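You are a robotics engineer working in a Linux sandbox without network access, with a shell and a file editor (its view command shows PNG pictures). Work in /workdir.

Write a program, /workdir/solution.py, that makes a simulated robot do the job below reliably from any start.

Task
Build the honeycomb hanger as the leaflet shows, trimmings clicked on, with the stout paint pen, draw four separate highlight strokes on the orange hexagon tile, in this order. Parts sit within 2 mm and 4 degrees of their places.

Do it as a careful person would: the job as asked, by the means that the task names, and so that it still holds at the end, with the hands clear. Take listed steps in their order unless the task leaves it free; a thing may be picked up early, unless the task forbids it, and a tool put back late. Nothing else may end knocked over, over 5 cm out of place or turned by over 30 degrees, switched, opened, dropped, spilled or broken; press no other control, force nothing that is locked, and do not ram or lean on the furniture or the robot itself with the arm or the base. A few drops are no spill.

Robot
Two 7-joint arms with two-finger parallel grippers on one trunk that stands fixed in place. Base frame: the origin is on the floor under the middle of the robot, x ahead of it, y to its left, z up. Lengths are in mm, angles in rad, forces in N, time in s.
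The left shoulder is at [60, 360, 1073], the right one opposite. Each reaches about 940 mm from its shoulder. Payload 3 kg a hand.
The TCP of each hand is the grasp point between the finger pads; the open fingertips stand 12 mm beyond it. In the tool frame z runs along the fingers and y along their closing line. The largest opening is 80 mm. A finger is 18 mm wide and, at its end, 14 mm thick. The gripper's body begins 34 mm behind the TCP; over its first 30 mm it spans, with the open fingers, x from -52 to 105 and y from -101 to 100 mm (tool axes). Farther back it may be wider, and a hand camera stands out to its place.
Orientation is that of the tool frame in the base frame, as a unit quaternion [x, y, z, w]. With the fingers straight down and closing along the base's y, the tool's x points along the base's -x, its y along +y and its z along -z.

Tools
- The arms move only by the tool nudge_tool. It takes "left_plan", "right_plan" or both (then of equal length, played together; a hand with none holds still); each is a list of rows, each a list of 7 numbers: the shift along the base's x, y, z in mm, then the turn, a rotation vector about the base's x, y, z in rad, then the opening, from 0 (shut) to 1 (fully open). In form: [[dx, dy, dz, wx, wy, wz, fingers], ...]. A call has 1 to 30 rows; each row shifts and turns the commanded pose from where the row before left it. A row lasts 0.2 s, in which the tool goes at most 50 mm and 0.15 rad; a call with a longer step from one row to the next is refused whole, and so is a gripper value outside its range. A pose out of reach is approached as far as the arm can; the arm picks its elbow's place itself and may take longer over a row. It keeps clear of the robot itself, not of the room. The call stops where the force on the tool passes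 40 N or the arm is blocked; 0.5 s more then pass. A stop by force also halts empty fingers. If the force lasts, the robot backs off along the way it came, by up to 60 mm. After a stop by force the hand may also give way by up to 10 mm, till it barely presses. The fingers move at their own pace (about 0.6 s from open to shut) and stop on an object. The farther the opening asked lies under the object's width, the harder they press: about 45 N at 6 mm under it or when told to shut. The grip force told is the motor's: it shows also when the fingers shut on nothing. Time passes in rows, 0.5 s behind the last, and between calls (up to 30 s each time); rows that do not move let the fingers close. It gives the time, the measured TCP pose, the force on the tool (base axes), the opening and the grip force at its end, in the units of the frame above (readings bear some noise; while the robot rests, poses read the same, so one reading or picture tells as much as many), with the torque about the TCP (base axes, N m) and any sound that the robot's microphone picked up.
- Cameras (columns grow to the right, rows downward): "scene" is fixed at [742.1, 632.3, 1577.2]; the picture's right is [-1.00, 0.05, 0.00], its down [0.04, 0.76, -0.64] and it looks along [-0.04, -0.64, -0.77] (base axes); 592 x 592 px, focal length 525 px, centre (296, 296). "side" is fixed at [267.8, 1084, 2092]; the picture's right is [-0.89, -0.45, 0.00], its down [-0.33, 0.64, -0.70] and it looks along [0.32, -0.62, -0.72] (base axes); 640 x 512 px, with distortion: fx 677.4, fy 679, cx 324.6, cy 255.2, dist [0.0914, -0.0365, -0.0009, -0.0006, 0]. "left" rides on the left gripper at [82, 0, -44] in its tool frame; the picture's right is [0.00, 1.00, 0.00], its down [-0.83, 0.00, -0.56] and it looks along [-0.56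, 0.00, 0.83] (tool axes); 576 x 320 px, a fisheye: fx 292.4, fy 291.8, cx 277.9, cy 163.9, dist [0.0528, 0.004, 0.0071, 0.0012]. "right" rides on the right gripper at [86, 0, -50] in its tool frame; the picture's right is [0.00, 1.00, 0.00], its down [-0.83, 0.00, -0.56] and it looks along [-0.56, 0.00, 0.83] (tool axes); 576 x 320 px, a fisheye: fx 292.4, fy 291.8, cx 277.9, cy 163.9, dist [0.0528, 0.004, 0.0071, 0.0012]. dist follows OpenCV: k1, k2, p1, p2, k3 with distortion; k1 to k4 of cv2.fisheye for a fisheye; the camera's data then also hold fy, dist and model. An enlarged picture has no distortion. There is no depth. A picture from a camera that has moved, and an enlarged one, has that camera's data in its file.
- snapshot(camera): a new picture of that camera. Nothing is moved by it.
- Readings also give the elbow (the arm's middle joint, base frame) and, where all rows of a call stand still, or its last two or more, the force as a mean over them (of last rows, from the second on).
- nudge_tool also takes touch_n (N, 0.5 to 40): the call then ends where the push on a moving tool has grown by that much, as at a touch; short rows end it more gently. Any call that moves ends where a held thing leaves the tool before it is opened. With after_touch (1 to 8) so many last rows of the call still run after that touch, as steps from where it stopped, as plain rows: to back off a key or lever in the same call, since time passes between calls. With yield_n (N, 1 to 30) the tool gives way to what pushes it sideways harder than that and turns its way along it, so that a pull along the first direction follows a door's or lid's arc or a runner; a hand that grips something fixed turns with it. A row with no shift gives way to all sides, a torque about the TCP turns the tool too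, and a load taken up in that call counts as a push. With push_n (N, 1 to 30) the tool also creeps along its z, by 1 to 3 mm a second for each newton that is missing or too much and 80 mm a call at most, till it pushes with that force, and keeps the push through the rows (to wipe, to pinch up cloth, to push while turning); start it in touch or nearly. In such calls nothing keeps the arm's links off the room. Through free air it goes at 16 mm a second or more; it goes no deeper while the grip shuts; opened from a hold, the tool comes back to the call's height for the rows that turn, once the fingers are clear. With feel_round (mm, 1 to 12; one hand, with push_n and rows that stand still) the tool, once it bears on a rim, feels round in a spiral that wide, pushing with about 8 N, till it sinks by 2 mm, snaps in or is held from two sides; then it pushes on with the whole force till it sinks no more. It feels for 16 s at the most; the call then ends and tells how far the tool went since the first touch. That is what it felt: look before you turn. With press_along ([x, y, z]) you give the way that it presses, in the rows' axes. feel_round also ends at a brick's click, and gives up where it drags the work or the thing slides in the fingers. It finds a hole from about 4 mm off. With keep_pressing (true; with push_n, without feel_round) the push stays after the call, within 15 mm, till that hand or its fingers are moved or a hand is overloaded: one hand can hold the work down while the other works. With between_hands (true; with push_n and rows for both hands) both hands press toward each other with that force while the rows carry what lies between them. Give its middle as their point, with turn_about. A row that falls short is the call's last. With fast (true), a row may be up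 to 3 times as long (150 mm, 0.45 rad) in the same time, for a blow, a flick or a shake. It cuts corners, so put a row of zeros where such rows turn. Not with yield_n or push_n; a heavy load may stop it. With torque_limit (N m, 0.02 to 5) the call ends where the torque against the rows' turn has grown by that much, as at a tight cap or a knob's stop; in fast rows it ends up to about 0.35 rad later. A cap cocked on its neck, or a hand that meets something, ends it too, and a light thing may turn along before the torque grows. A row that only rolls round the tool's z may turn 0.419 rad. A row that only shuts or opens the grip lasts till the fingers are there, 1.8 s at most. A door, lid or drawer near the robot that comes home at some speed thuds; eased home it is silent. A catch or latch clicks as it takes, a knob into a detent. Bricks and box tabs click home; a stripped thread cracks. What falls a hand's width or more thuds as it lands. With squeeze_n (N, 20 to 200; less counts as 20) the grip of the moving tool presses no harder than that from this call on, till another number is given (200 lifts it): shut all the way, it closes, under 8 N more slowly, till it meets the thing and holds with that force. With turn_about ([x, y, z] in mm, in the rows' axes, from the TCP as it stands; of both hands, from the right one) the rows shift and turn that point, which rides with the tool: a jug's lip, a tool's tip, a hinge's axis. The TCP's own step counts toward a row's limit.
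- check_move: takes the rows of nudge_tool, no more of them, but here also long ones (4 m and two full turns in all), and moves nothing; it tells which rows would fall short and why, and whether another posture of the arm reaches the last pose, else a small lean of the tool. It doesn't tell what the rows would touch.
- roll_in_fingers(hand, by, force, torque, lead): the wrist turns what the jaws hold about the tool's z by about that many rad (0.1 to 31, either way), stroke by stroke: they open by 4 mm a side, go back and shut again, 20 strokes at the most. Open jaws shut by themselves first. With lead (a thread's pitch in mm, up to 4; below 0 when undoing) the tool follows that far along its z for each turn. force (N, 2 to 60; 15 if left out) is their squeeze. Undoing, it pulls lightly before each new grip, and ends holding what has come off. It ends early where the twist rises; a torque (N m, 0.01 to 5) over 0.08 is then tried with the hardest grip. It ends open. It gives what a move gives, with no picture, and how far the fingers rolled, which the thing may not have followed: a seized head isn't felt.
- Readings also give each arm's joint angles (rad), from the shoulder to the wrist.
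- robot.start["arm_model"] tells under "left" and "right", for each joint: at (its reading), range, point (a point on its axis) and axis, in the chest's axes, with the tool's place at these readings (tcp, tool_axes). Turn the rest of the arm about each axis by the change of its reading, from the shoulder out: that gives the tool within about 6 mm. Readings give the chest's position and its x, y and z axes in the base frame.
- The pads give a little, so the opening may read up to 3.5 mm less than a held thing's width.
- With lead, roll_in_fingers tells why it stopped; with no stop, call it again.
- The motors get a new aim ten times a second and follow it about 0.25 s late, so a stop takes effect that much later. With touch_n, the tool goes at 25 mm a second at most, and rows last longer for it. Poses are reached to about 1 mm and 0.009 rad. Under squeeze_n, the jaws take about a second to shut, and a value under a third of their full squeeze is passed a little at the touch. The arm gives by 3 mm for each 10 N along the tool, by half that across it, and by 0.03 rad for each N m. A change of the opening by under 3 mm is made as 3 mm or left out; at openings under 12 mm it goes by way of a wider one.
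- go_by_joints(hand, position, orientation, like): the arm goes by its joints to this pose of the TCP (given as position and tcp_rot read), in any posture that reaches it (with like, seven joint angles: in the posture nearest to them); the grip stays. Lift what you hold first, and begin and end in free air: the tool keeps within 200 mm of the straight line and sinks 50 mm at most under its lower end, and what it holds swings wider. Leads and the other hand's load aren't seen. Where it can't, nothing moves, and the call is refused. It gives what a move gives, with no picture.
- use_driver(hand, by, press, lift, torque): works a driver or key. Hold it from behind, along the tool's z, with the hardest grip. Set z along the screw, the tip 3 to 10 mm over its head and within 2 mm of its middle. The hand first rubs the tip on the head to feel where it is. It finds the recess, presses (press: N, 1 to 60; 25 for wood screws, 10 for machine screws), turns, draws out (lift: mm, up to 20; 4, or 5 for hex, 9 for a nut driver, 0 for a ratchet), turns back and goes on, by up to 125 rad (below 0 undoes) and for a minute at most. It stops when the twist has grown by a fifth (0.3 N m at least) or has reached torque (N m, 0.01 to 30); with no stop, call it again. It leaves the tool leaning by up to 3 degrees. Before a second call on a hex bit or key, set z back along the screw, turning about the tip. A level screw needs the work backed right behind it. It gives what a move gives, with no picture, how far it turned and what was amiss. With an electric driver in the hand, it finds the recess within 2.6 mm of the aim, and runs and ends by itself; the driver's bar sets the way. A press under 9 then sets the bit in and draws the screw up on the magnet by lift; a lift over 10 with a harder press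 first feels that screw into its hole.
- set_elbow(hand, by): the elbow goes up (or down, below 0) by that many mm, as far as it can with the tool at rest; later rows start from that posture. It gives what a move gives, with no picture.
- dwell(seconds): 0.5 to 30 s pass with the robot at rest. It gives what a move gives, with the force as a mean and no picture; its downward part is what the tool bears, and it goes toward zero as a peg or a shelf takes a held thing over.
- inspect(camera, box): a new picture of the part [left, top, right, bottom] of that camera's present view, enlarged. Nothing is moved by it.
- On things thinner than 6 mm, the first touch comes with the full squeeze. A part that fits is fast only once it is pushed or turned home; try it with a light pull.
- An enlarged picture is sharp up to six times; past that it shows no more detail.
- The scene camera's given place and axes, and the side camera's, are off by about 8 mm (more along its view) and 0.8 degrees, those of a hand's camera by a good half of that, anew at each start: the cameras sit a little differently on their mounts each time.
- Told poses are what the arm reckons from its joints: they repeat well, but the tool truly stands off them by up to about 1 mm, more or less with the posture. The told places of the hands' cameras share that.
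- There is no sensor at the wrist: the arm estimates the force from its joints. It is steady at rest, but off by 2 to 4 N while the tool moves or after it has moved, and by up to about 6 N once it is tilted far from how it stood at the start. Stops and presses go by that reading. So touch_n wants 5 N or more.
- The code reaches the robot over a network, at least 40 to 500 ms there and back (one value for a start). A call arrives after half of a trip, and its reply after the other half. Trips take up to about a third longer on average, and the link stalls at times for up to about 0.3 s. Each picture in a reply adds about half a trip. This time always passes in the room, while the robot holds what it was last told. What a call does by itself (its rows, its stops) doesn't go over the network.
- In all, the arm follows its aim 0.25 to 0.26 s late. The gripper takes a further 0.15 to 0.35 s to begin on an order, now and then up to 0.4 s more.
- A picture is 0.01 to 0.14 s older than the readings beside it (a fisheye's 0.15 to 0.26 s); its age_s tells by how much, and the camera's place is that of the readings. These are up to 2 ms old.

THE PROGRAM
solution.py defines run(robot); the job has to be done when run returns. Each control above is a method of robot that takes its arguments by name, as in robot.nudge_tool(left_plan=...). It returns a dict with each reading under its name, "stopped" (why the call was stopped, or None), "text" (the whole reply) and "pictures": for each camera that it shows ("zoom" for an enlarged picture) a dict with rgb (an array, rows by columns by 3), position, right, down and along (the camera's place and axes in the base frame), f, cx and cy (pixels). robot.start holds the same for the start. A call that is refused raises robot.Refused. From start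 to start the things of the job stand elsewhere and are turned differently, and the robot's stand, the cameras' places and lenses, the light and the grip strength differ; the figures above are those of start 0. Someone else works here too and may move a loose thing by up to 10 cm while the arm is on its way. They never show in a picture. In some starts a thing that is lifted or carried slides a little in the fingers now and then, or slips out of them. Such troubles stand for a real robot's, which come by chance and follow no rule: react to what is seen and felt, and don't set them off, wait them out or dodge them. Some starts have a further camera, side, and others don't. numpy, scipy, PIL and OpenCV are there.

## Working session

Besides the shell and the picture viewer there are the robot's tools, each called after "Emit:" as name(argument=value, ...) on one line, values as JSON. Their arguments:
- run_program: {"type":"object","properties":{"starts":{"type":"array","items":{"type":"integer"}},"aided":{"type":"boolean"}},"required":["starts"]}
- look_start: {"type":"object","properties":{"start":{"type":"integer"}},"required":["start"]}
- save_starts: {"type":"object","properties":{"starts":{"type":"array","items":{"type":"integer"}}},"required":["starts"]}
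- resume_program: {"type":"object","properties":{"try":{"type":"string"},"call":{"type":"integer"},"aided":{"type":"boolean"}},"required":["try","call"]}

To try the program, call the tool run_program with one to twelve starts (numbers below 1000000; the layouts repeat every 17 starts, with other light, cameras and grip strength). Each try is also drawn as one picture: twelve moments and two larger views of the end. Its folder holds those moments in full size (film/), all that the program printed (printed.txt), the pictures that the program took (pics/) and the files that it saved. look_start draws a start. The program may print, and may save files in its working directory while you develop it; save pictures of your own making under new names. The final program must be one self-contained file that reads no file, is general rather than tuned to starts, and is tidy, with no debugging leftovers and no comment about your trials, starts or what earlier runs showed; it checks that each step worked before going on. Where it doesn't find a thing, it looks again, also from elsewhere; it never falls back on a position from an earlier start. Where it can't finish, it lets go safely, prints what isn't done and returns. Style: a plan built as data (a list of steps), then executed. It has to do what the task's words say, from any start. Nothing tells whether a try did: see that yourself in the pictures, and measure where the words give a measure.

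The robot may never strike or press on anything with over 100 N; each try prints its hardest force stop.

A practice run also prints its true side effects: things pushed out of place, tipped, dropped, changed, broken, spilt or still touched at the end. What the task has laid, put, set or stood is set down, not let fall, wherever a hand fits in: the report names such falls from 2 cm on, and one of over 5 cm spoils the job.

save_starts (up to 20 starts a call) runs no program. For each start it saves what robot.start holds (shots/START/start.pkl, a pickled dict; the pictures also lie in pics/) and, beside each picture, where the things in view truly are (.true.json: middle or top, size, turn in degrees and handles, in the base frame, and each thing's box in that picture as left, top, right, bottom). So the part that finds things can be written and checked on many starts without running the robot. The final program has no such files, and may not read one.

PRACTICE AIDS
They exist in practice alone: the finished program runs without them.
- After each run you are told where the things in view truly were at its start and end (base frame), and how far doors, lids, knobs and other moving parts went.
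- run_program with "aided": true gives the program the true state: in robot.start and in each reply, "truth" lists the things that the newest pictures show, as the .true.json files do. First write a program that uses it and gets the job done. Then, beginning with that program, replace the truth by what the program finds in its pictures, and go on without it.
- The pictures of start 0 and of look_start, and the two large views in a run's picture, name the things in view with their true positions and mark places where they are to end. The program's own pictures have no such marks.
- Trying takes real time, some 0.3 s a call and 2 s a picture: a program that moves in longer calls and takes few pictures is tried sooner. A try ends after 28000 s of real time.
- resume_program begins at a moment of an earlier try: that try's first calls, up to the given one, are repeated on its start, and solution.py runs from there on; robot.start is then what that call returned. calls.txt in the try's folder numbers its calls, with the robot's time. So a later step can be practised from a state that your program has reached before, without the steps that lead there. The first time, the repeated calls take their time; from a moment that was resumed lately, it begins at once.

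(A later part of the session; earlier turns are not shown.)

```bash
cd /workdir && cat dev/p3_vision.py dev/p3b_chart.py
```

```text
# --------------------------------------------------------------------------- seeing

class View:
    """An enlarged picture of a hand's camera, with the true place of that camera."""

    def __init__(self, picture, tool, camera, hiders=()):
        self.rgb = picture["rgb"]
        self.f, self.centre = picture["f"], np.array([picture["cx"], picture["cy"]]) - 0.5
        self.size = np.array(self.rgb.shape[1::-1])
        self.tool, self.camera = tool, camera
        self.hiders = list(hiders)
        self.tone = cv2.GaussianBlur(np.log(self.rgb.astype(np.float32) + 30), (0, 0), 0.9)

    def pixels(self, points):
        q = apply(inv(self.camera), points)
        return self.centre + self.f * q[..., :2] / np.maximum(q[..., 2:], 1)

    def on_plane(self, pixels, z):
        """The points at that height which the pixels show."""
        rays = np.append((pixels - self.centre) / self.f, np.ones_like(pixels[..., :1]), -1) @ self.camera[:3, :3].T
        return self.camera[:3, 3] + rays * (z - self.camera[2, 3]) / rays[..., 2:]

    def sample(self, image, pixels):
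        flat = pixels.astype(np.float32).reshape(len(pixels), -1, 2)
        values = cv2.remap(image, flat, None, cv2.INTER_LINEAR, borderMode=cv2.BORDER_REPLICATE)
        return values.reshape(pixels.shape[:-1] + image.shape[2:])

    def shows(self, points, others=()):
        """Which points lie in the picture, hidden neither by the fingers nor by the other things."""
        at = self.pixels(points)
        seen = np.all((at > 4) & (at < self.size - 5), axis=-1)
        for shape, T in self.hiders + list(others):
            back = inv(T)
            seen &= ~shape.hides(apply(back, self.camera[:3, 3]), apply(back, points), grow=0.3)
        return seen

    def edges(self, shape, T, others=(), sparse=1.0):
        """Per visible edge point: its pixel, the normal there, how a twist of T moves it, and mm per pixel."""
        C = inv(self.camera) @ T
        points, along = shape.edges(inv(C)[:3, 3], sparse)
        seen = self.shows(apply(T, points), others) if len(points) else np.zeros(0, bool)
        points, along = points[seen], along[seen]
        q = apply(C, points)
        slope = np.zeros((len(q), 2, 3))
        slope[:, 0, 0] = slope[:, 1, 1] = 1
        slope[:, :, 2] = -q[:, :2] / q[:, 2:]
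        slope = slope @ C[:3, :3] * (self.f / q[:, 2])[:, None, None]
        tangent = np.einsum("nij,nj->ni", slope, along)
        normal = tangent[:, ::-1] * [1, -1] / np.maximum(norm(tangent), 1e-9)[:, None]
        motion = np.concatenate([slope, np.cross(points[:, None], slope)], axis=2)
        return self.centre + self.f * q[:, :2] / q[:, 2:], normal, motion, q[:, 2] / self.f

    def nearest_edges(self, pixels, normal, reach):
        """How far along each normal the picture's edge lies (pixels), and whether there is one."""
        steps = np.arange(-reach - 2, reach + 3)
        tangent = normal[:, ::-1] * [1, -1]
        strip = self.sample(self.tone, pixels[:, None, None] + steps[:, None, None] * normal[:, None, None]
                            + np.arange(-2, 3)[:, None] * tangent[:, None, None])
        across = norm((strip[:, 2:] - strip[:, :-2]).mean(2)) / 2
        lengthwise = norm(strip[:, 1:-1, -1] - strip[:, 1:-1, 0]) / 4
        before, here, after = across[:, :-2], across[:, 1:-1], across[:, 2:]
        peak = (here >= before) & (here > after) & (here > 0.014) & (here > 1.5 * lengthwise[:, 1:-1])
        best = np.argmax(peak * np.sqrt(here) * np.exp(-0.8 * (steps[2:-2] / reach) ** 2), axis=1)
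        k = np.arange(len(best)), best
        fraction = 0.5 * (before[k] - after[k]) / np.minimum(before[k] - 2 * here[k] + after[k], -1e-9)
        return steps[2:-2][best] + np.clip(fraction, -1, 1), peak[k]

    def directions(self, blur):
        """The direction of the picture's edges as cosine and sine of twice their normal's angle."""
        gx, gy = (cv2.Sobel(self.tone, cv2.CV_32F, *order, scale=1 / 8) for order in ((1, 0), (0, 1)))
        xx, yy, xy = (gx * gx).sum(2), (gy * gy).sum(2), (gx * gy).sum(2)
        return cv2.GaussianBlur(np.dstack([xx - yy, 2 * xy]) / (xx + yy + 0.035 ** 2)[..., None], (0, 0), blur)


class Sighting(NamedTuple):
    """A fitted pose, and the share of the edges in view that agree with it."""

    pose: np.ndarray
    quality: float = 0.0


BY_QUALITY = operator.attrgetter("quality")


def refine(view, shape, T, expected, doubt, others=(), reaches=(2.5, 1.5, 1.0, 0.6, 0.4)):
    """Pulls a shape onto the picture's edges; doubt tells how far it may stand from the expected pose."""
    for reach in reaches:
        pixels, normal, motion, scale = view.edges(shape, T, others)
        if len(pixels) < 15:
            return Sighting(T)
        offset, found = view.nearest_edges(pixels, normal, max(2, int(reach / scale.mean())))
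        offset, slope = offset * scale, np.einsum("ni,nij->nj", normal, motion) * scale[:, None]
        away = inv(expected) @ T
        away = np.r_[away[:3, 3], Rotation.from_matrix(away[:3, :3]).as_rotvec()]
        stiff, step = 1 / np.square(doubt), np.zeros(6)
        for _ in range(6):
            loose = max(0.3 * reach, 0.5 * scale.mean())
            weight = found / (1 + ((offset - slope @ step) / loose) ** 2) * min(1, 60 / len(pixels)) / loose ** 2
            step = np.linalg.solve(slope.T @ (slope * weight[:, None]) + np.diag(stiff),
                                   slope.T @ (weight * offset) - stiff * away)
        T = T @ twist(step)
    agree = found & (abs(offset - slope @ step) < np.maximum(0.35, 1.1 * scale))
    return Sighting(T, agree.mean())


def locate(view, shape, guesses, doubt, shift=(3, 3, 0), turn=0.0, others=(), tries=3):
    """The best fit of a shape within that shift, and that turn about its own z, of one of the guesses."""
    pixels, _, _, scale = view.edges(shape, guesses[0], others)
    if len(pixels) < 15:
        return Sighting(guesses[0])
    size = norm(pixels - pixels.mean(0)).mean() * scale.mean()
    grain = max(1.0, 2 * scale.mean(), max(shift) / 12)
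    field = view.directions(0.5 * grain / scale.mean())
    shifts = box(*(np.linspace(-s, s, 2 * round(s / g) + 1) for s, g in zip(shift, (grain, grain, 2 * grain))))

    def best_shift(T):
        at, normal, motion, _ = view.edges(shape, T, others, sparse=max(1, len(pixels) / 130))
        if len(at) < 8:
            return -1, T
        wanted = np.c_[normal[:, 0] ** 2 - normal[:, 1] ** 2, 2 * normal[:, 0] * normal[:, 1]]
        moved = at[:, None] + (shifts @ T[:3, :3]) @ motion[:, :, :3].transpose(0, 2, 1)
        score = np.einsum("nsk,nk->s", view.sample(field, moved), wanted) / len(at)
        return score.max(), pose(*shifts[score.argmax()]) @ T

    peaks, yaws = [], np.linspace(-turn, turn, 2 * round(turn * size / grain) + 1)
    for guess in guesses:
        starts = [best_shift(guess @ pose(yaw=yaw)) for yaw in yaws]
        peaks += [s for k, s in enumerate(starts) if s[0] >= max(n[0] for n in starts[max(0, k - 2):k + 3])]
    peaks.sort(key=lambda peak: -peak[0])
    reaches = grain * np.array([1.5, 1.2, 0.8, 0.6, 0.4])
    return max((refine(view, shape, T, T, doubt, others, reaches) for _, T in peaks[:tries]), key=BY_QUALITY)


# Colours against the table's: logarithms of red to green, green to blue, and brightness.
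PALETTE = {"table": (0, 0, 0), "shade": (0.02, 0.02, -0.45), "white": (0.1, 0.12, 0.28), "black": (0.1, 0.13, -0.9),
           "teal": (-0.22, 0.06, -0.15), "orange": (0.37, 0.75, -0.15), "yellow": (0.3, 1.15, -0.3),
           "red": (0.95, 0.3, -0.65), "brown": (0.42, 0.37, -0.75), "tan": (0.26, 0.39, -0.12)}

# What a thing shows from above: (colours, from radius, to radius, least and usual share of that ring).
GROUND = "table shade"
MARKS = {
    "frame": [("brown", 0, 60, 0.5, 0.95)],
    "orange": [("orange", 0, 30, 0.25, 0.6), ("orange tan white", 0, 30, 0.5, 0.9)],
    "white": [("white", 0, 30, 0.4, 0.9), (GROUND, 40, 46, 0.2, 0.5)],
    "teal": [("teal", 0, 30, 0.4, 0.95)],
    "bead": [("red", 0, 8, 0.3, 0.85)],
    "sunflower": [("yellow orange", 9, 17, 0.4, 0.8), ("brown red", 0, 6, 0.3, 0.8)],
    "bee": [("yellow orange tan", 0, 16, 0.05, 0.2), ("black", 0, 16, 0.0, 0.04), ("white", 0, 12, 0.05, 0.2),
            (GROUND, 21, 28, 0.8, 0.97), ("table", 18, 28, 0.4, 0.75)],
    "bow": [("black", 10, 28, 0.02, 0.1), ("orange tan brown", 0, 8, 0.4, 0.85),
            ("black white shade", 14, 28, 0.25, 0.5), (GROUND + " black white", 14, 40, 0.8, 0.93)],
    "stand": [("tan", 0, 32, 0.4, 0.9)],
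}
# All the colours of a thing, its most telling ones, and the least share of it that these cover from any side.
TINTS = {
    "frame": ("brown tan", "brown", 0.1),
    "orange": ("orange tan white yellow", "orange", 0.2),
    "white": ("white", "white", 0.2),
    "teal": ("teal", "teal", 0.2),
    "bead": ("red brown", "red", 0.2),
    "sunflower": ("yellow orange brown red", "yellow orange", 0.2),
    "bee": ("yellow orange tan black white", "yellow orange tan", 0.12),
    "bow": ("black white orange tan brown", "black", 0.08),
    "stand": ("tan brown", "tan", 0.2),
    "pen": ("black white", "black", 0.1),
}


def nearest_colours(tone):
    """The palette's entries for logarithms of red, green and blue against the table's."""
    colour = tone @ np.array([[1, -1, 0], [0, 1, -1], [1 / 3, 1 / 3, 1 / 3]], np.float32).T
    weights = np.float32([1, 0.7, 0.4])
    return np.argmin([np.square((colour - np.float32(entry)) * weights).sum(-1) for entry in PALETTE.values()], axis=0)


def among(colours, names):
    return np.isin(colours, [list(PALETTE).index(name) for name in names.split()])


def tinted(view, table_tone, name, T):
    """Whether a view shows a thing's telling colours where it would be at that pose."""
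    mask = np.zeros(view.rgb.shape[:2], np.uint8)
    cv2.fillConvexPoly(mask, cv2.convexHull(view.pixels(apply(T, KINDS[name].shape.points)).astype(np.int32)), 1)
    _, telling, least = TINTS[name]
    return np.sum(among(nearest_colours(np.log(view.rgb[mask > 0] + 8.0) - table_tone), telling)) > least * mask.sum()


def largest(mask):
    """The largest connected part of a mask."""
    labels, _ = ndimage.label(mask)
    return labels == 1 + np.argmax(np.bincount(labels.ravel(), minlength=2)[1:])


def filled(mask):
    """The convex hull of a mask."""
    hull = np.zeros(mask.shape, np.uint8)
    if mask.any():
        cv2.fillConvexPoly(hull, cv2.convexHull(cv2.findNonZero(mask.astype(np.uint8))), 1)
    return hull > 0


class Chart:
    """A wide view laid flat on the table: the bare table, the leaflet, and the colours of the rest."""

    CELL = 1.5

    def __init__(self, view, height):
        self.view = view
        heading = stance_of(view.tool)[3]
        self.origin = pose(*view.camera[:2, 3], height, heading) @ pose(-120, -420)
        ahead, across = np.meshgrid(np.arange(0, 720, self.CELL), np.arange(0, 840, self.CELL), indexing="ij")
        self.points = apply(self.origin, np.dstack([ahead, across, 0 * ahead]))
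        size, coarse = ahead.shape[::-1], self.points[::4, ::4]
        seen = view.shows(coarse.reshape(-1, 3)).reshape(coarse.shape[:2])
        seen = ndimage.minimum_filter(cv2.resize(seen.astype(np.uint8), size, interpolation=cv2.INTER_NEAREST), 9) > 0
        rgb = view.sample(view.rgb, view.pixels(self.points)).astype(np.float32)
        tone = np.log(cv2.GaussianBlur(rgb, (0, 0), 0.7) + 8)
        slope = sum(np.square(cv2.Sobel(tone, cv2.CV_32F, *order, scale=1 / 8)).sum(2) for order in ((1, 0), (0, 1)))
        self.bare = largest(seen & (cv2.GaussianBlur(np.sqrt(slope), (0, 0), 1.5) < 0.022))
        self.table_tone = np.median(tone[self.bare], axis=0)
        weight = self.bare[::4, ::4].astype(np.float32) + 1e-4
        known = np.where(self.bare[..., None], tone, self.table_tone)[::4, ::4]
        table = cv2.GaussianBlur(known * weight[..., None], (0, 0), 7) / cv2.GaussianBlur(weight, (0, 0), 7)[..., None]
        self.colour = np.where(seen, nearest_colours(tone - cv2.resize(table, size)), -1)
        self.colour[~filled(self.bare)] = -1
        self.paper = self.find_paper(ahead)
        self.colour[filled(self.paper)] = -1

    def find_paper(self, ahead):
        """The white of the leaflet: patches that are larger than any part, or far off and cut by the view's edge."""
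        paper = cv2.GaussianBlur(among(self.colour, "white").astype(np.float32), (0, 0), 3) > 0.6
        labels, _ = ndimage.label((self.colour >= 0) & ~self.bare)
        for k, cut in enumerate(ndimage.find_objects(labels), 1):
            mine = labels[cut] == k
            around = tuple(slice(max(0, c.start - 1), c.stop + 1) for c in cut)
            big = (paper[cut] & mine).sum() * self.CELL ** 2 > 4500
            cut_off = np.any(self.colour[around][ndimage.binary_dilation(labels[around] == k)] < 0)
            if not (big or cut_off and ahead[cut].max() > 520):
                paper[cut] &= ~mine
        return paper & ~self.bare

    def share(self, mask, inner, outer):
        """For each cell, the share of the ring round it that the mask covers."""
        steps = np.arange(-int(outer / self.CELL), int(outer / self.CELL) + 1) * self.CELL
        radius = np.hypot(steps, steps[:, None])
        kernel = ((radius >= inner) & (radius <= outer)).astype(np.float32)
        return cv2.filter2D(mask.astype(np.float32), -1, kernel / kernel.sum())

    def behind(self, discs):
        """The cells that upright cylinders (x, y, lowest z, radius, highest z) hide."""
        mask = np.zeros(self.colour.shape, np.uint8)
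        for x, y, low, radius, high in discs:
            pixels = self.view.pixels(lathe([(radius + 4, low), (radius + 4, high)], centre=(x, y)))
            shadow = apply(inv(self.origin), self.view.on_plane(pixels, self.origin[2, 3]))
            cv2.fillConvexPoly(mask, cv2.convexHull((shadow[:, 1::-1] / self.CELL).astype(np.int32)), 1)
        return mask > 0

    def peak(self, score):
        best = np.unravel_index(cv2.GaussianBlur(score.astype(np.float32), (0, 0), 2).argmax(), score.shape)
        return self.points[best], score[best]

    def spot(self, name, covered):
        """Where a thing shows best, lying by itself outside the covered discs, and how well (1 at best)."""
        score = np.ones(self.colour.shape, np.float32)
        for x, y, radius in covered:
            score[norm(self.points[..., :2] - (x, y)) < radius] = 0
        for colours, inner, outer, least, usual in MARKS[name]:
            score *= np.clip((self.share(among(self.colour, colours), inner, outer) - least) / (usual - least), 0, 1)
        return self.peak(score)

    def strays(self, name, riders, known, near):
        """The places, the likeliest first, that show colours of a thing which the known things don't account for."""
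        odd = among(self.colour, " ".join(TINTS[part][0] for part in {name, *riders}))
        for other, T in known.items():
            odd &= ~(self.behind(KINDS[other].discs(T)) & among(self.colour, TINTS[other][0]))
        _, telling, least = TINTS[name]
        radius = max(KINDS[name].radius, KINDS[name].height / 4)
        told = self.share(odd & among(self.colour, telling), 0, radius)
        score = self.share(odd, 0, radius) * np.clip(told / least, 0.2, 1)
        score /= 1 + (norm(self.points[..., :2] - near[:2]) / 200) ** 2
        for _ in range(3):
            point, best = self.peak(score)
            if best > 0.03:
                yield point
            score[norm(self.points[..., :2] - point[:2]) < radius + 12] = 0
```

```bash
cd /workdir && cat dev/p4_hand.py dev/p6_scout.py
```

```text
# --------------------------------------------------------------------------- the hands

FINGERS_DOWN = np.diag([-1.0, 1, -1, 1])
MOST_ROWS = 30


def tool_pose(stance):
    """A stance is (x, y, z, heading, tilt): the hand's camera faces along the heading, the fingers
    close across it, and a positive tilt points them that way."""
    return pose(*stance[:4]) @ twist([0, 0, 0, 0, -stance[4], 0]) @ FINGERS_DOWN


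def stance_of(T):
    heading = np.arctan2(-T[0, 1], T[1, 1])
    return np.r_[T[:3, 3], heading, np.arctan2(T[:2, 2] @ unit(heading), -T[2, 2])]


def raised(stance, by):
    return stance + [0, 0, by, 0, 0]


def at_height(stance, z):
    return np.r_[stance[:2], z, stance[3:]]


def between(stances, step, turn):
    """The way through these stances in steps of that length and turn at the most."""
    for start, goal in zip(stances, stances[1:]):
        count = int(max(norm(goal[:3] - start[:3]) / step, norm(goal[3:] - start[3:]) / turn)) + 1
        yield from start + np.outer(np.arange(1, count + 1) / count, goal - start)


def finger_shape(gap):
    """What the hand hides from its own camera."""
    pad = box([-9.5, 9.5], [gap / 2 - 1, gap / 2 + 14], [-10, 12])
    root = np.vstack([box([-10, 10], [gap / 2 + 3, gap / 2 + 16], [-8]),
                      box([-12, 12], [gap / 2, gap / 2 + 28], [-36])])
    body = box([-32, 32], [-101, 101], [-34, -100])
    return Shape(hiders=[part * [1, side, 1] for part in (pad, root) for side in (1, -1)] + [body])


def pad_edges(gap):
    """The edges of the dark finger pads that the hand's camera sees."""
    edges = np.array([[(7.1, 2, 10.8), (7.1, 9, 10.8)], [(8.6, 9.5, 9.8), (8.8, 9.5, -4.5)],
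                      [(9, 8.1, -6), (-7, 8.1, -6)], [(-8.2, 7, -5.9), (-8.2, 2, -5.9)]]) + [0, gap / 2, 0]
    return np.vstack([edges, edges * [1, -1, 1]])


@functools.lru_cache
def hand_balls(gap):
    """Balls (x, y, z, radius) that fill the hand with some room to spare, in the tool's axes."""
    finger = np.vstack([box([-9, 0, 9], [0, 7, 14], [FINGERTIP]), box([-9, 9], [17], [-6]),
                        box([-12, 12], [28], [-33])]) + [0, gap / 2, 0]
    underside = np.vstack([box([-22, 0, 22], np.linspace(-91, 91, 10), [-47]), box([-42], [-20, 0, 20], [-47]),
                           box([45, 70, 95], [-14, 14], [-47])])
    sized = [(finger, 0), (finger * [1, -1, 1], 0), (underside, 16), (box([0], [-66, 66], [-80]), 42),
             (box([0, 80], [0], [-85]), 42), (box([0], [0], [-130, -180, -230]), 62)]
    return np.vstack([np.c_[points, np.full(len(points), radius)] for points, radius in sized])


def camera_pose(picture):
    T = np.eye(4)
    T[:3, :3] = Rotation.from_matrix(np.c_[picture["right"], picture["down"], picture["along"]]).as_matrix()
    T[:3, 3] = picture["position"]
    return T


class Hand:
    """One arm with its gripper and camera.  It keeps track of the pose that it was last told."""

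    def __init__(self, robot, side):
        self.robot, self.side = robot, side
        self.sign = 1 if side == "left" else -1
        start = robot.start
        first_joint = start["arm_model"][side]["point"][0]
        self.shoulder = np.add(start["chest position"], first_joint @ np.array(start["chest axes"]))
        self.clicks = 0
        self.read(start)
        self.aim = self.tool
        self.stance = self.wound(stance_of(self.tool))
        self.opening = min(1.0, self.gap / FULL_GAP + 0.01)
        self.lens = start["pictures"][side]
        self.mount = inv(self.tool) @ camera_pose(self.lens)
        self.correction, self.calibrated = np.eye(4), False
        self.settled = True

    def read(self, reply):
        self.tool = np.eye(4)
        self.tool[:3, :3] = Rotation.from_quat(reply[self.side + "_tcp_rot"]).as_matrix()
        self.tool[:3, 3] = reply[self.side + "_position"]
        self.gap = reply[self.side + "_finger_gap"]
        self.force = np.array(reply[self.side + "_force"])
        self.stopped = reply["stopped"]
        self.clicks += any(sound in str(reply.get("heard")) for sound in ("snap", "click"))

    # ----- reach

    def bearing(self, point):
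        return np.arctan2(point[1] - self.shoulder[1], point[0] - self.shoulder[0])

    def wrist_turn(self, stance):
        """How far the last joint stands from the middle of its range."""
        return wrap(stance[3] - self.bearing(stance) + self.sign * 45 * DEG)

    def wound(self, stance):
        """The same stance, its heading counted the way the wrist can turn."""
        return np.r_[stance[:3], self.bearing(stance) - self.sign * 45 * DEG + self.wrist_turn(stance), stance[4]]

    def wrist(self, stance):
        """Where the forearm ends."""
        axis = np.r_[np.sin(stance[4]) * unit(stance[3]), -np.cos(stance[4])]
        knuckle = stance[:3] - 207 * axis
        inward = np.cross(axis, np.cross(self.shoulder - knuckle, axis))
        return knuckle + 88 * inward / norm(inward)

    def strain(self, stance):
        """How near a stance comes to the straight arm or to the end of the wrist's turn, which are at 1."""
        return max((norm(self.wrist(stance) - self.shoulder) - 519) / 200, abs(self.wrist_turn(stance)) / (158 * DEG))

    def balls(self, stance, gap):
        """The hand and the forearm as (x, y, lowest z, radius)."""
        balls, wrist = hand_balls(gap), self.wrist(stance)
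        forearm = wrist + np.outer(np.linspace(0, 0.35, 6), self.shoulder - wrist)
        balls = np.vstack([np.c_[apply(tool_pose(stance), balls[:, :3]), balls[:, 3]], np.c_[forearm, np.full(6, 65)]])
        balls[:, 2] -= balls[:, 3]
        return balls

    # ----- moving

    def play(self, rows, **how):
        self.read(self.robot.nudge_tool(**{self.side + "_plan": rows}, **how))

    def move(self, *stances, gap=None, step=40.0, rest=0, **how):
        """Goes through the stances.  Tells whether it got to the last one without a stop."""
        way = [self.stance, *map(self.wound, stances)]
        if gap is not None:
            self.opening = float(np.clip(gap / FULL_GAP, 0, 1))
        poses = [self.aim] + [tool_pose(stance) for stance in between(way, step, 0.13)]
        rows = [[*(T[:3, 3] - last[:3, 3]), *Rotation.from_matrix((T @ inv(last))[:3, :3]).as_rotvec(), self.opening]
                for last, T in zip(poses, poses[1:] + rest * poses[-1:])]
        for k in range(0, len(rows), MOST_ROWS):
            self.play(np.array(rows[k:k + MOST_ROWS]).tolist(), **how)
            if self.stopped:
                break
        self.settled = rest >= 3 and not self.stopped
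        self.stance, self.aim = way[-1], poses[-1]
        miss = inv(self.aim) @ self.tool
        on_course = norm(miss[:3, 3]) < 3 and np.trace(miss) > 4 - 0.025 ** 2
        if self.stopped or "touch_n" not in how and (rest or not on_course):
            self.aim, self.stance = self.tool, self.wound(stance_of(self.tool))
        return on_course and not self.stopped

    def rest(self, rows=3, **how):
        self.play(rows * [[0, 0, 0, 0, 0, 0, self.opening]], **how)
        self.settled = True

    def settle_grip(self):
        """Waits till the fingers have stopped moving."""
        for _ in range(6):
            before = self.gap
            self.rest()
            if abs(self.gap - before) < 0.25:
                break

    def grip(self, gap, **how):
        self.opening = float(np.clip(gap / FULL_GAP, 0, 1))
        self.rest(5, **how)

    # ----- looking

    def camera(self):
        return self.tool @ self.mount @ self.correction

    def fisheye_pixels(self, points):
        q = apply(inv(self.camera()), points)
        angle = np.arctan2(norm(q[:, :2]), q[:, 2])
        bent = angle * (1 + sum(k * angle ** (2 * n + 2) for n, k in enumerate(self.lens["dist"])))
        centre = [self.lens["cx"], self.lens["cy"]]
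        return centre + self.lens["f"] * q[:, :2] * (bent / (norm(q[:, :2]) + 1e-9))[:, None]

    def look(self, points=None):
        """A picture that just holds these points, or a wide one."""
        if not self.settled:
            self.rest()
        size = np.array(self.lens["rgb"].shape[1::-1])
        middle, half = size / 2, np.array([200.0, 160.0])
        if points is not None:
            at = self.fisheye_pixels(np.asarray(points))
            middle = np.clip((at.min(0) + at.max(0)) / 2, 20, size - 20)
            half = np.clip(np.max(at.max(0) - at.min(0)) / 2, 40, 200) * np.ones(2)
            half[1] = min(half[1], middle[1], size[1] - middle[1])
        corners = np.r_[np.maximum(middle - half, 0), np.minimum(middle + half, size)]
        picture = self.robot.inspect(camera=self.side, box=[int(c) for c in corners])["pictures"]["zoom"]
        return View(picture, self.tool, self.camera(), [(finger_shape(self.gap), self.tool)])


# --------------------------------------------------------------------------- getting about and finding things

TABLE_GUESS = 740.0
HOVER, TRAVEL, OVERVIEW = 65.0, 175.0, 350.0    # heights above a grip, and two above the table
CONVINCING = 0.6                                # the share of a thing's edges that a sighting needs
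# Places (x, y, heading) from which the left hand views the table; the right hand's are mirrored.
LOOKOUTS = [(620, 150, 0), (620, 430, 0)]
MORE_LOOKOUTS = [(560, 290, 0), (700, 420, -50), (700, 60, 40), (720, 260, 0), (640, 60, -60), (640, 400, 50)]


class Scout:
    """Moves the empty hands about, and keeps the bench up to date with what their cameras see."""

    def __init__(self, robot):
        self.robot = robot
        self.hands = [Hand(robot, side) for side in ("left", "right")]
        self.bench = Bench(TABLE_GUESS)
        self.planner = Planner(self.hands, self.bench)
        self.load = None
        self.lost = set()       # the things that have to be found again
        self.last_seen = {}     # where each of those was thought to be
        self.fallen = set()     # the things that may have tipped over
        self.table_tones = {}   # for each hand, the table's colour in its camera

    # ----- getting about

    def follow(self, hand, *stances, **how):
        """Goes through the stances; a miss in free air is made up for once."""
        if not hand.move(*stances, **how) and not hand.stopped:
            hand.move(stances[-1], **how)
        miss = hand.wound(stance_of(hand.tool)) - hand.wound(stances[-1])
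        if hand.stopped or norm(miss[:3]) > 5 or norm(wrap(miss[3:])) > 2.5 * DEG:
            self.bench.shunned.append(hand.wound(stances[-1]))
            raise Trouble(f"the {hand.side} hand did not get there ({hand.stopped or 'out of reach'})")

    def way(self, hand, goal, gap):
        """Stances that lead an empty hand to the goal over the tops of all things."""
        top = self.bench.height + TRAVEL
        if self.bench.leaflet is None:
            return [at_height(hand.stance, max(top, hand.stance[2])), goal]
        return self.planner.route(hand, hand.stance, goal, [top, top + 80], gap)

    def park(self, hand):
        spot = np.array([450, hand.sign * 400, self.bench.height + 310, 0, 0])
        if norm(hand.stance[:3] - spot[:3]) > 20:
            self.follow(hand, *self.way(hand, spot, hand.gap))

    def travel(self, hand, goal, gap):
        """Brings a hand to the goal, with the other one out of its way."""
        for other in self.hands:
            if other is not hand:
                self.park(other)
        way = self.way(hand, goal, max(gap, hand.gap))
        if norm(way[0][:3] - hand.stance[:3]) > 1:
            self.follow(hand, way[0])
        self.follow(hand, *way[1:], gap=None if self.load else gap, rest=3)

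    # ----- seeing

    def calibrate(self, hand):
        """Finds how the camera truly sits on the hand from where it sees the open fingers."""
        view = hand.look(apply(hand.tool, box([-15, 15], [-65, 65], [-20, 20])))
        view.hiders = []
        pads = Shape(lines=apply(inv(hand.mount), pad_edges(hand.gap)), step=0.5)
        found = Sighting(view.camera)
        for shift, turn in ((14, 0.001), (3, 0.005)):
            found = locate(view, pads, [found.pose], np.repeat([8, turn], 3), (shift,) * 3)
        if found.quality < CONVINCING:
            raise Trouble(f"the {hand.side} camera does not show the fingers")
        hand.correction = inv(found.pose) @ view.camera
        hand.calibrated = True

    def picture(self, hand, name, guess, shift, turn=0.0):
        """A picture that holds a thing within that shift and turn of a guess."""
        kind = KINDS[name]
        hull = apply(guess, kind.hull if turn < 0.6 else lathe([(kind.radius, 0), (kind.radius, kind.height)]))
        return hand.look(np.vstack([hull + step for step in box([-shift, shift], [-shift, shift], [0])]))

    def fit(self, hand, name, guess, shift, turn, doubt=(1.5, 0.012), view=None):
        """Looks for a thing within that shift and turn of a guess; doubt is that of its height and of its lean."""
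        kind = KINDS[name]
        turn = min(turn, kind.period / 2)
        view = view or self.picture(hand, name, guess, shift, turn)
        near = {**self.bench.at, **({self.load.name: self.load.pose()} if self.load else {})}
        others = [(KINDS[other].shape, T) for other, T in near.items()
                  if other != name and norm(T[:2, 3] - guess[:2, 3]) < 220]
        doubts = np.array([shift, shift, doubt[0], doubt[1], doubt[1], 0.1 if kind.period else 0.001])
        shape = self.load.shape() if self.load and self.load.name == name else kind.shape
        if name == "frame" and name not in self.bench.at:
            shape = frame_shape(frozenset(self.bench.mounted))
        return locate(view, shape, [guess], doubts, (shift, shift, doubt[0] * (doubt[0] > 2)), turn, others)

    def note(self, name, found, least=CONVINCING):
        """Takes a sighting as the thing's pose if it is good enough, and tells whether it is."""
        upright = lean_of(found.pose) < 5 * DEG
        if found.quality < least or not (upright or KINDS[name].tumbles):
            return False
        self.bench.put(name, levelled(found.pose) if upright and name != "pen" else found.pose)
        if name == "frame":
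            self.bench.height = found.pose[2, 3]
        return True

    def ground(self, hand, name):
        """Slides a fallen thing along the line of sight onto the table, unless it may lie on others."""
        T, kind = self.bench.at[name], KINDS[name]
        sight_line = kind.middle(T) - hand.camera()[:3, 3]
        above = kind.lowest(T) - self.bench.height
        beneath = self.bench.footprint(name) * [1, 1, 0, 1] + [0, 0, self.bench.height, 0]
        if above < 0 or not self.bench.in_the_way(beneath, {name}, 0):
            aside = above * sight_line[:2] / max(-sight_line[2], 0.8 * norm(sight_line[:2]))
            self.bench.put(name, pose(*aside, -above) @ T)

    def sight(self, hand, name, shift, turn, guess=None, view=None):
        """Notes where a thing is; tells whether it was seen near the guess."""
        guess = self.bench.at[name] if guess is None else guess
        doubt = (8, 0.15) if name in self.fallen else (1.5, 0.04 if name == "pen" else 0.012)
        seen = self.note(name, self.fit(hand, name, guess, shift, turn, doubt, view))
        if seen and name in self.fallen:
            self.ground(hand, name)
        return seen

    def sight_fallen(self, hand, name, point):
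        """Looks for a thing in any attitude on the line of sight through a point."""
        kind, eye = KINDS[name], hand.camera()[:3, 3]
        middle = point + (eye - point) * (self.bench.height + 13 - point[2]) / (eye[2] - point[2])
        shift = 20 + kind.height / 8
        view = hand.look(middle + ring(max(kind.radius, kind.height / 2) + shift, 0))
        guesses = [pose(*middle) @ attitude @ pose(z=-kind.height / 2) for attitude in kind.tumbles]
        doubt = np.array([15, 15, 15, 0.2, 0.2, 0.2 if kind.period else 0.001])
        others = [(KINDS[other].shape, T) for other, T in self.bench.at.items() if other in {"stand", "pen"} - {name}]
        best = Sighting(guesses[0])
        for choice in (guesses[:1], guesses):
            if best.quality < 0.82:
                found = locate(view, kind.shape, choice, doubt, (shift, shift, 0), kind.period / 2, others, tries=24)
                best = max(best, refine(view, kind.shape, found.pose, found.pose, doubt, others), key=BY_QUALITY)
        seen = tinted(view, self.table_tones[hand], name, best.pose) and self.note(name, best, 0.66)
        if seen:
            self.fallen.add(name)
            self.ground(hand, name)
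        return seen

    def overlook(self, hand, lookout):
        """Charts the table from a lookout."""
        x, y, heading = lookout
        stance = np.array([x, hand.sign * y, self.bench.height + OVERVIEW, hand.sign * heading * DEG, 0])
        self.travel(hand, stance, FULL_GAP)
        if not hand.calibrated:
            self.calibrate(hand)
        chart = Chart(hand.look(), self.bench.height)
        self.table_tones[hand] = chart.table_tone
        return chart

    def sight_stowed_pen(self, hand):
        """Looks for the pen in its stand."""
        seen = self.note("pen", self.fit(hand, "pen", self.bench.at["stand"] @ pose(z=PEN_FOOT), 8, 0, (1.5, 0.04)))
        if seen:
            self.fallen.discard("pen")
        return seen

    def sight_upright(self, hand, name, point):
        """Looks for a thing that stands near a point, turned any way, and with the stand for the pen in it."""
        shift = 12 + (0.45 if self.bench.mounted else 0.3) * KINDS[name].radius
        if not self.sight(hand, name, shift, np.pi, pose(*point)):
            return False
        pen_expected = name == "stand" and "pen" not in {*self.bench.at, *self.fallen} and not self.load
        if pen_expected and not self.sight_stowed_pen(hand):
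            self.bench.forget(name)
        return name in self.bench.at

    def pick_out(self, hand, chart, names):
        """Notes those of the named things that the chart shows by themselves and a closer look bears out."""
        for name in [name for name in MARKS if name in names]:
            point, score = chart.spot(name, self.bench.covered())
            if score > 0.4 and chart.view.shows(point + ring(0.7 * KINDS[name].radius, 0)).all():
                self.sight_upright(hand, name, point)

    def pick_out_stray(self, hand, chart, name, near):
        """Tries the places that show the colours of a thing which may have fallen or lie close to others."""
        if name == "pen" and "stand" in self.bench.at and self.sight_stowed_pen(hand):
            return
        sight = self.sight_fallen if KINDS[name].tumbles else self.sight_upright
        for point in chart.strays(name, self.bench.mounted if name == "frame" else (), self.bench.at, near):
            if sight(hand, name, point):
                return

    def survey(self):
        """Finds the table, the leaflet and all the things."""
        charts = []
        for hand, lookout in itertools.product(self.hands, LOOKOUTS):
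            charts.append(self.overlook(hand, lookout))
            self.pick_out(hand, charts[-1], set(KINDS) - set(self.bench.at))
        self.bench.lay_out(charts)
        self.search(set(KINDS) - {"pen"} - set(self.bench.at))

    def search(self, names, skip=0):
        """Looks from one place after another, the nearest first but for so many, till the named things are found."""
        names = set(names)
        self.lost |= names
        self.last_seen.update({name: KINDS[name].middle(self.bench.at[name]) for name in names & set(self.bench.at)})
        self.bench.forget(*(rider for name in names for rider in self.bench.group(name)))
        sides = [self.last_seen[name][1] for name in names & set(self.last_seen)]
        places = sorted(itertools.product([self.load.hand] if self.load else self.hands, LOOKOUTS + MORE_LOOKOUTS),
                        key=lambda place: 250 * (place[1] in MORE_LOOKOUTS)
                        + min((abs(y - place[0].sign * place[1][1]) for y in sides), default=0))
        for hand, lookout in places[skip:] + places[:skip]:
            if names <= set(self.bench.at):
                break
            chart = self.overlook(hand, lookout)
            self.pick_out(hand, chart, names - set(self.bench.at) - self.fallen)
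            for name in sorted(names - set(self.bench.at)):
                self.pick_out_stray(hand, chart, name, self.last_seen.get(name, hand.tool[:3, 3]))
        self.lost -= names & set(self.bench.at)
        if names & self.lost:
            raise Trouble("not found: " + ", ".join(KINDS[name].title for name in sorted(names & self.lost)))
```

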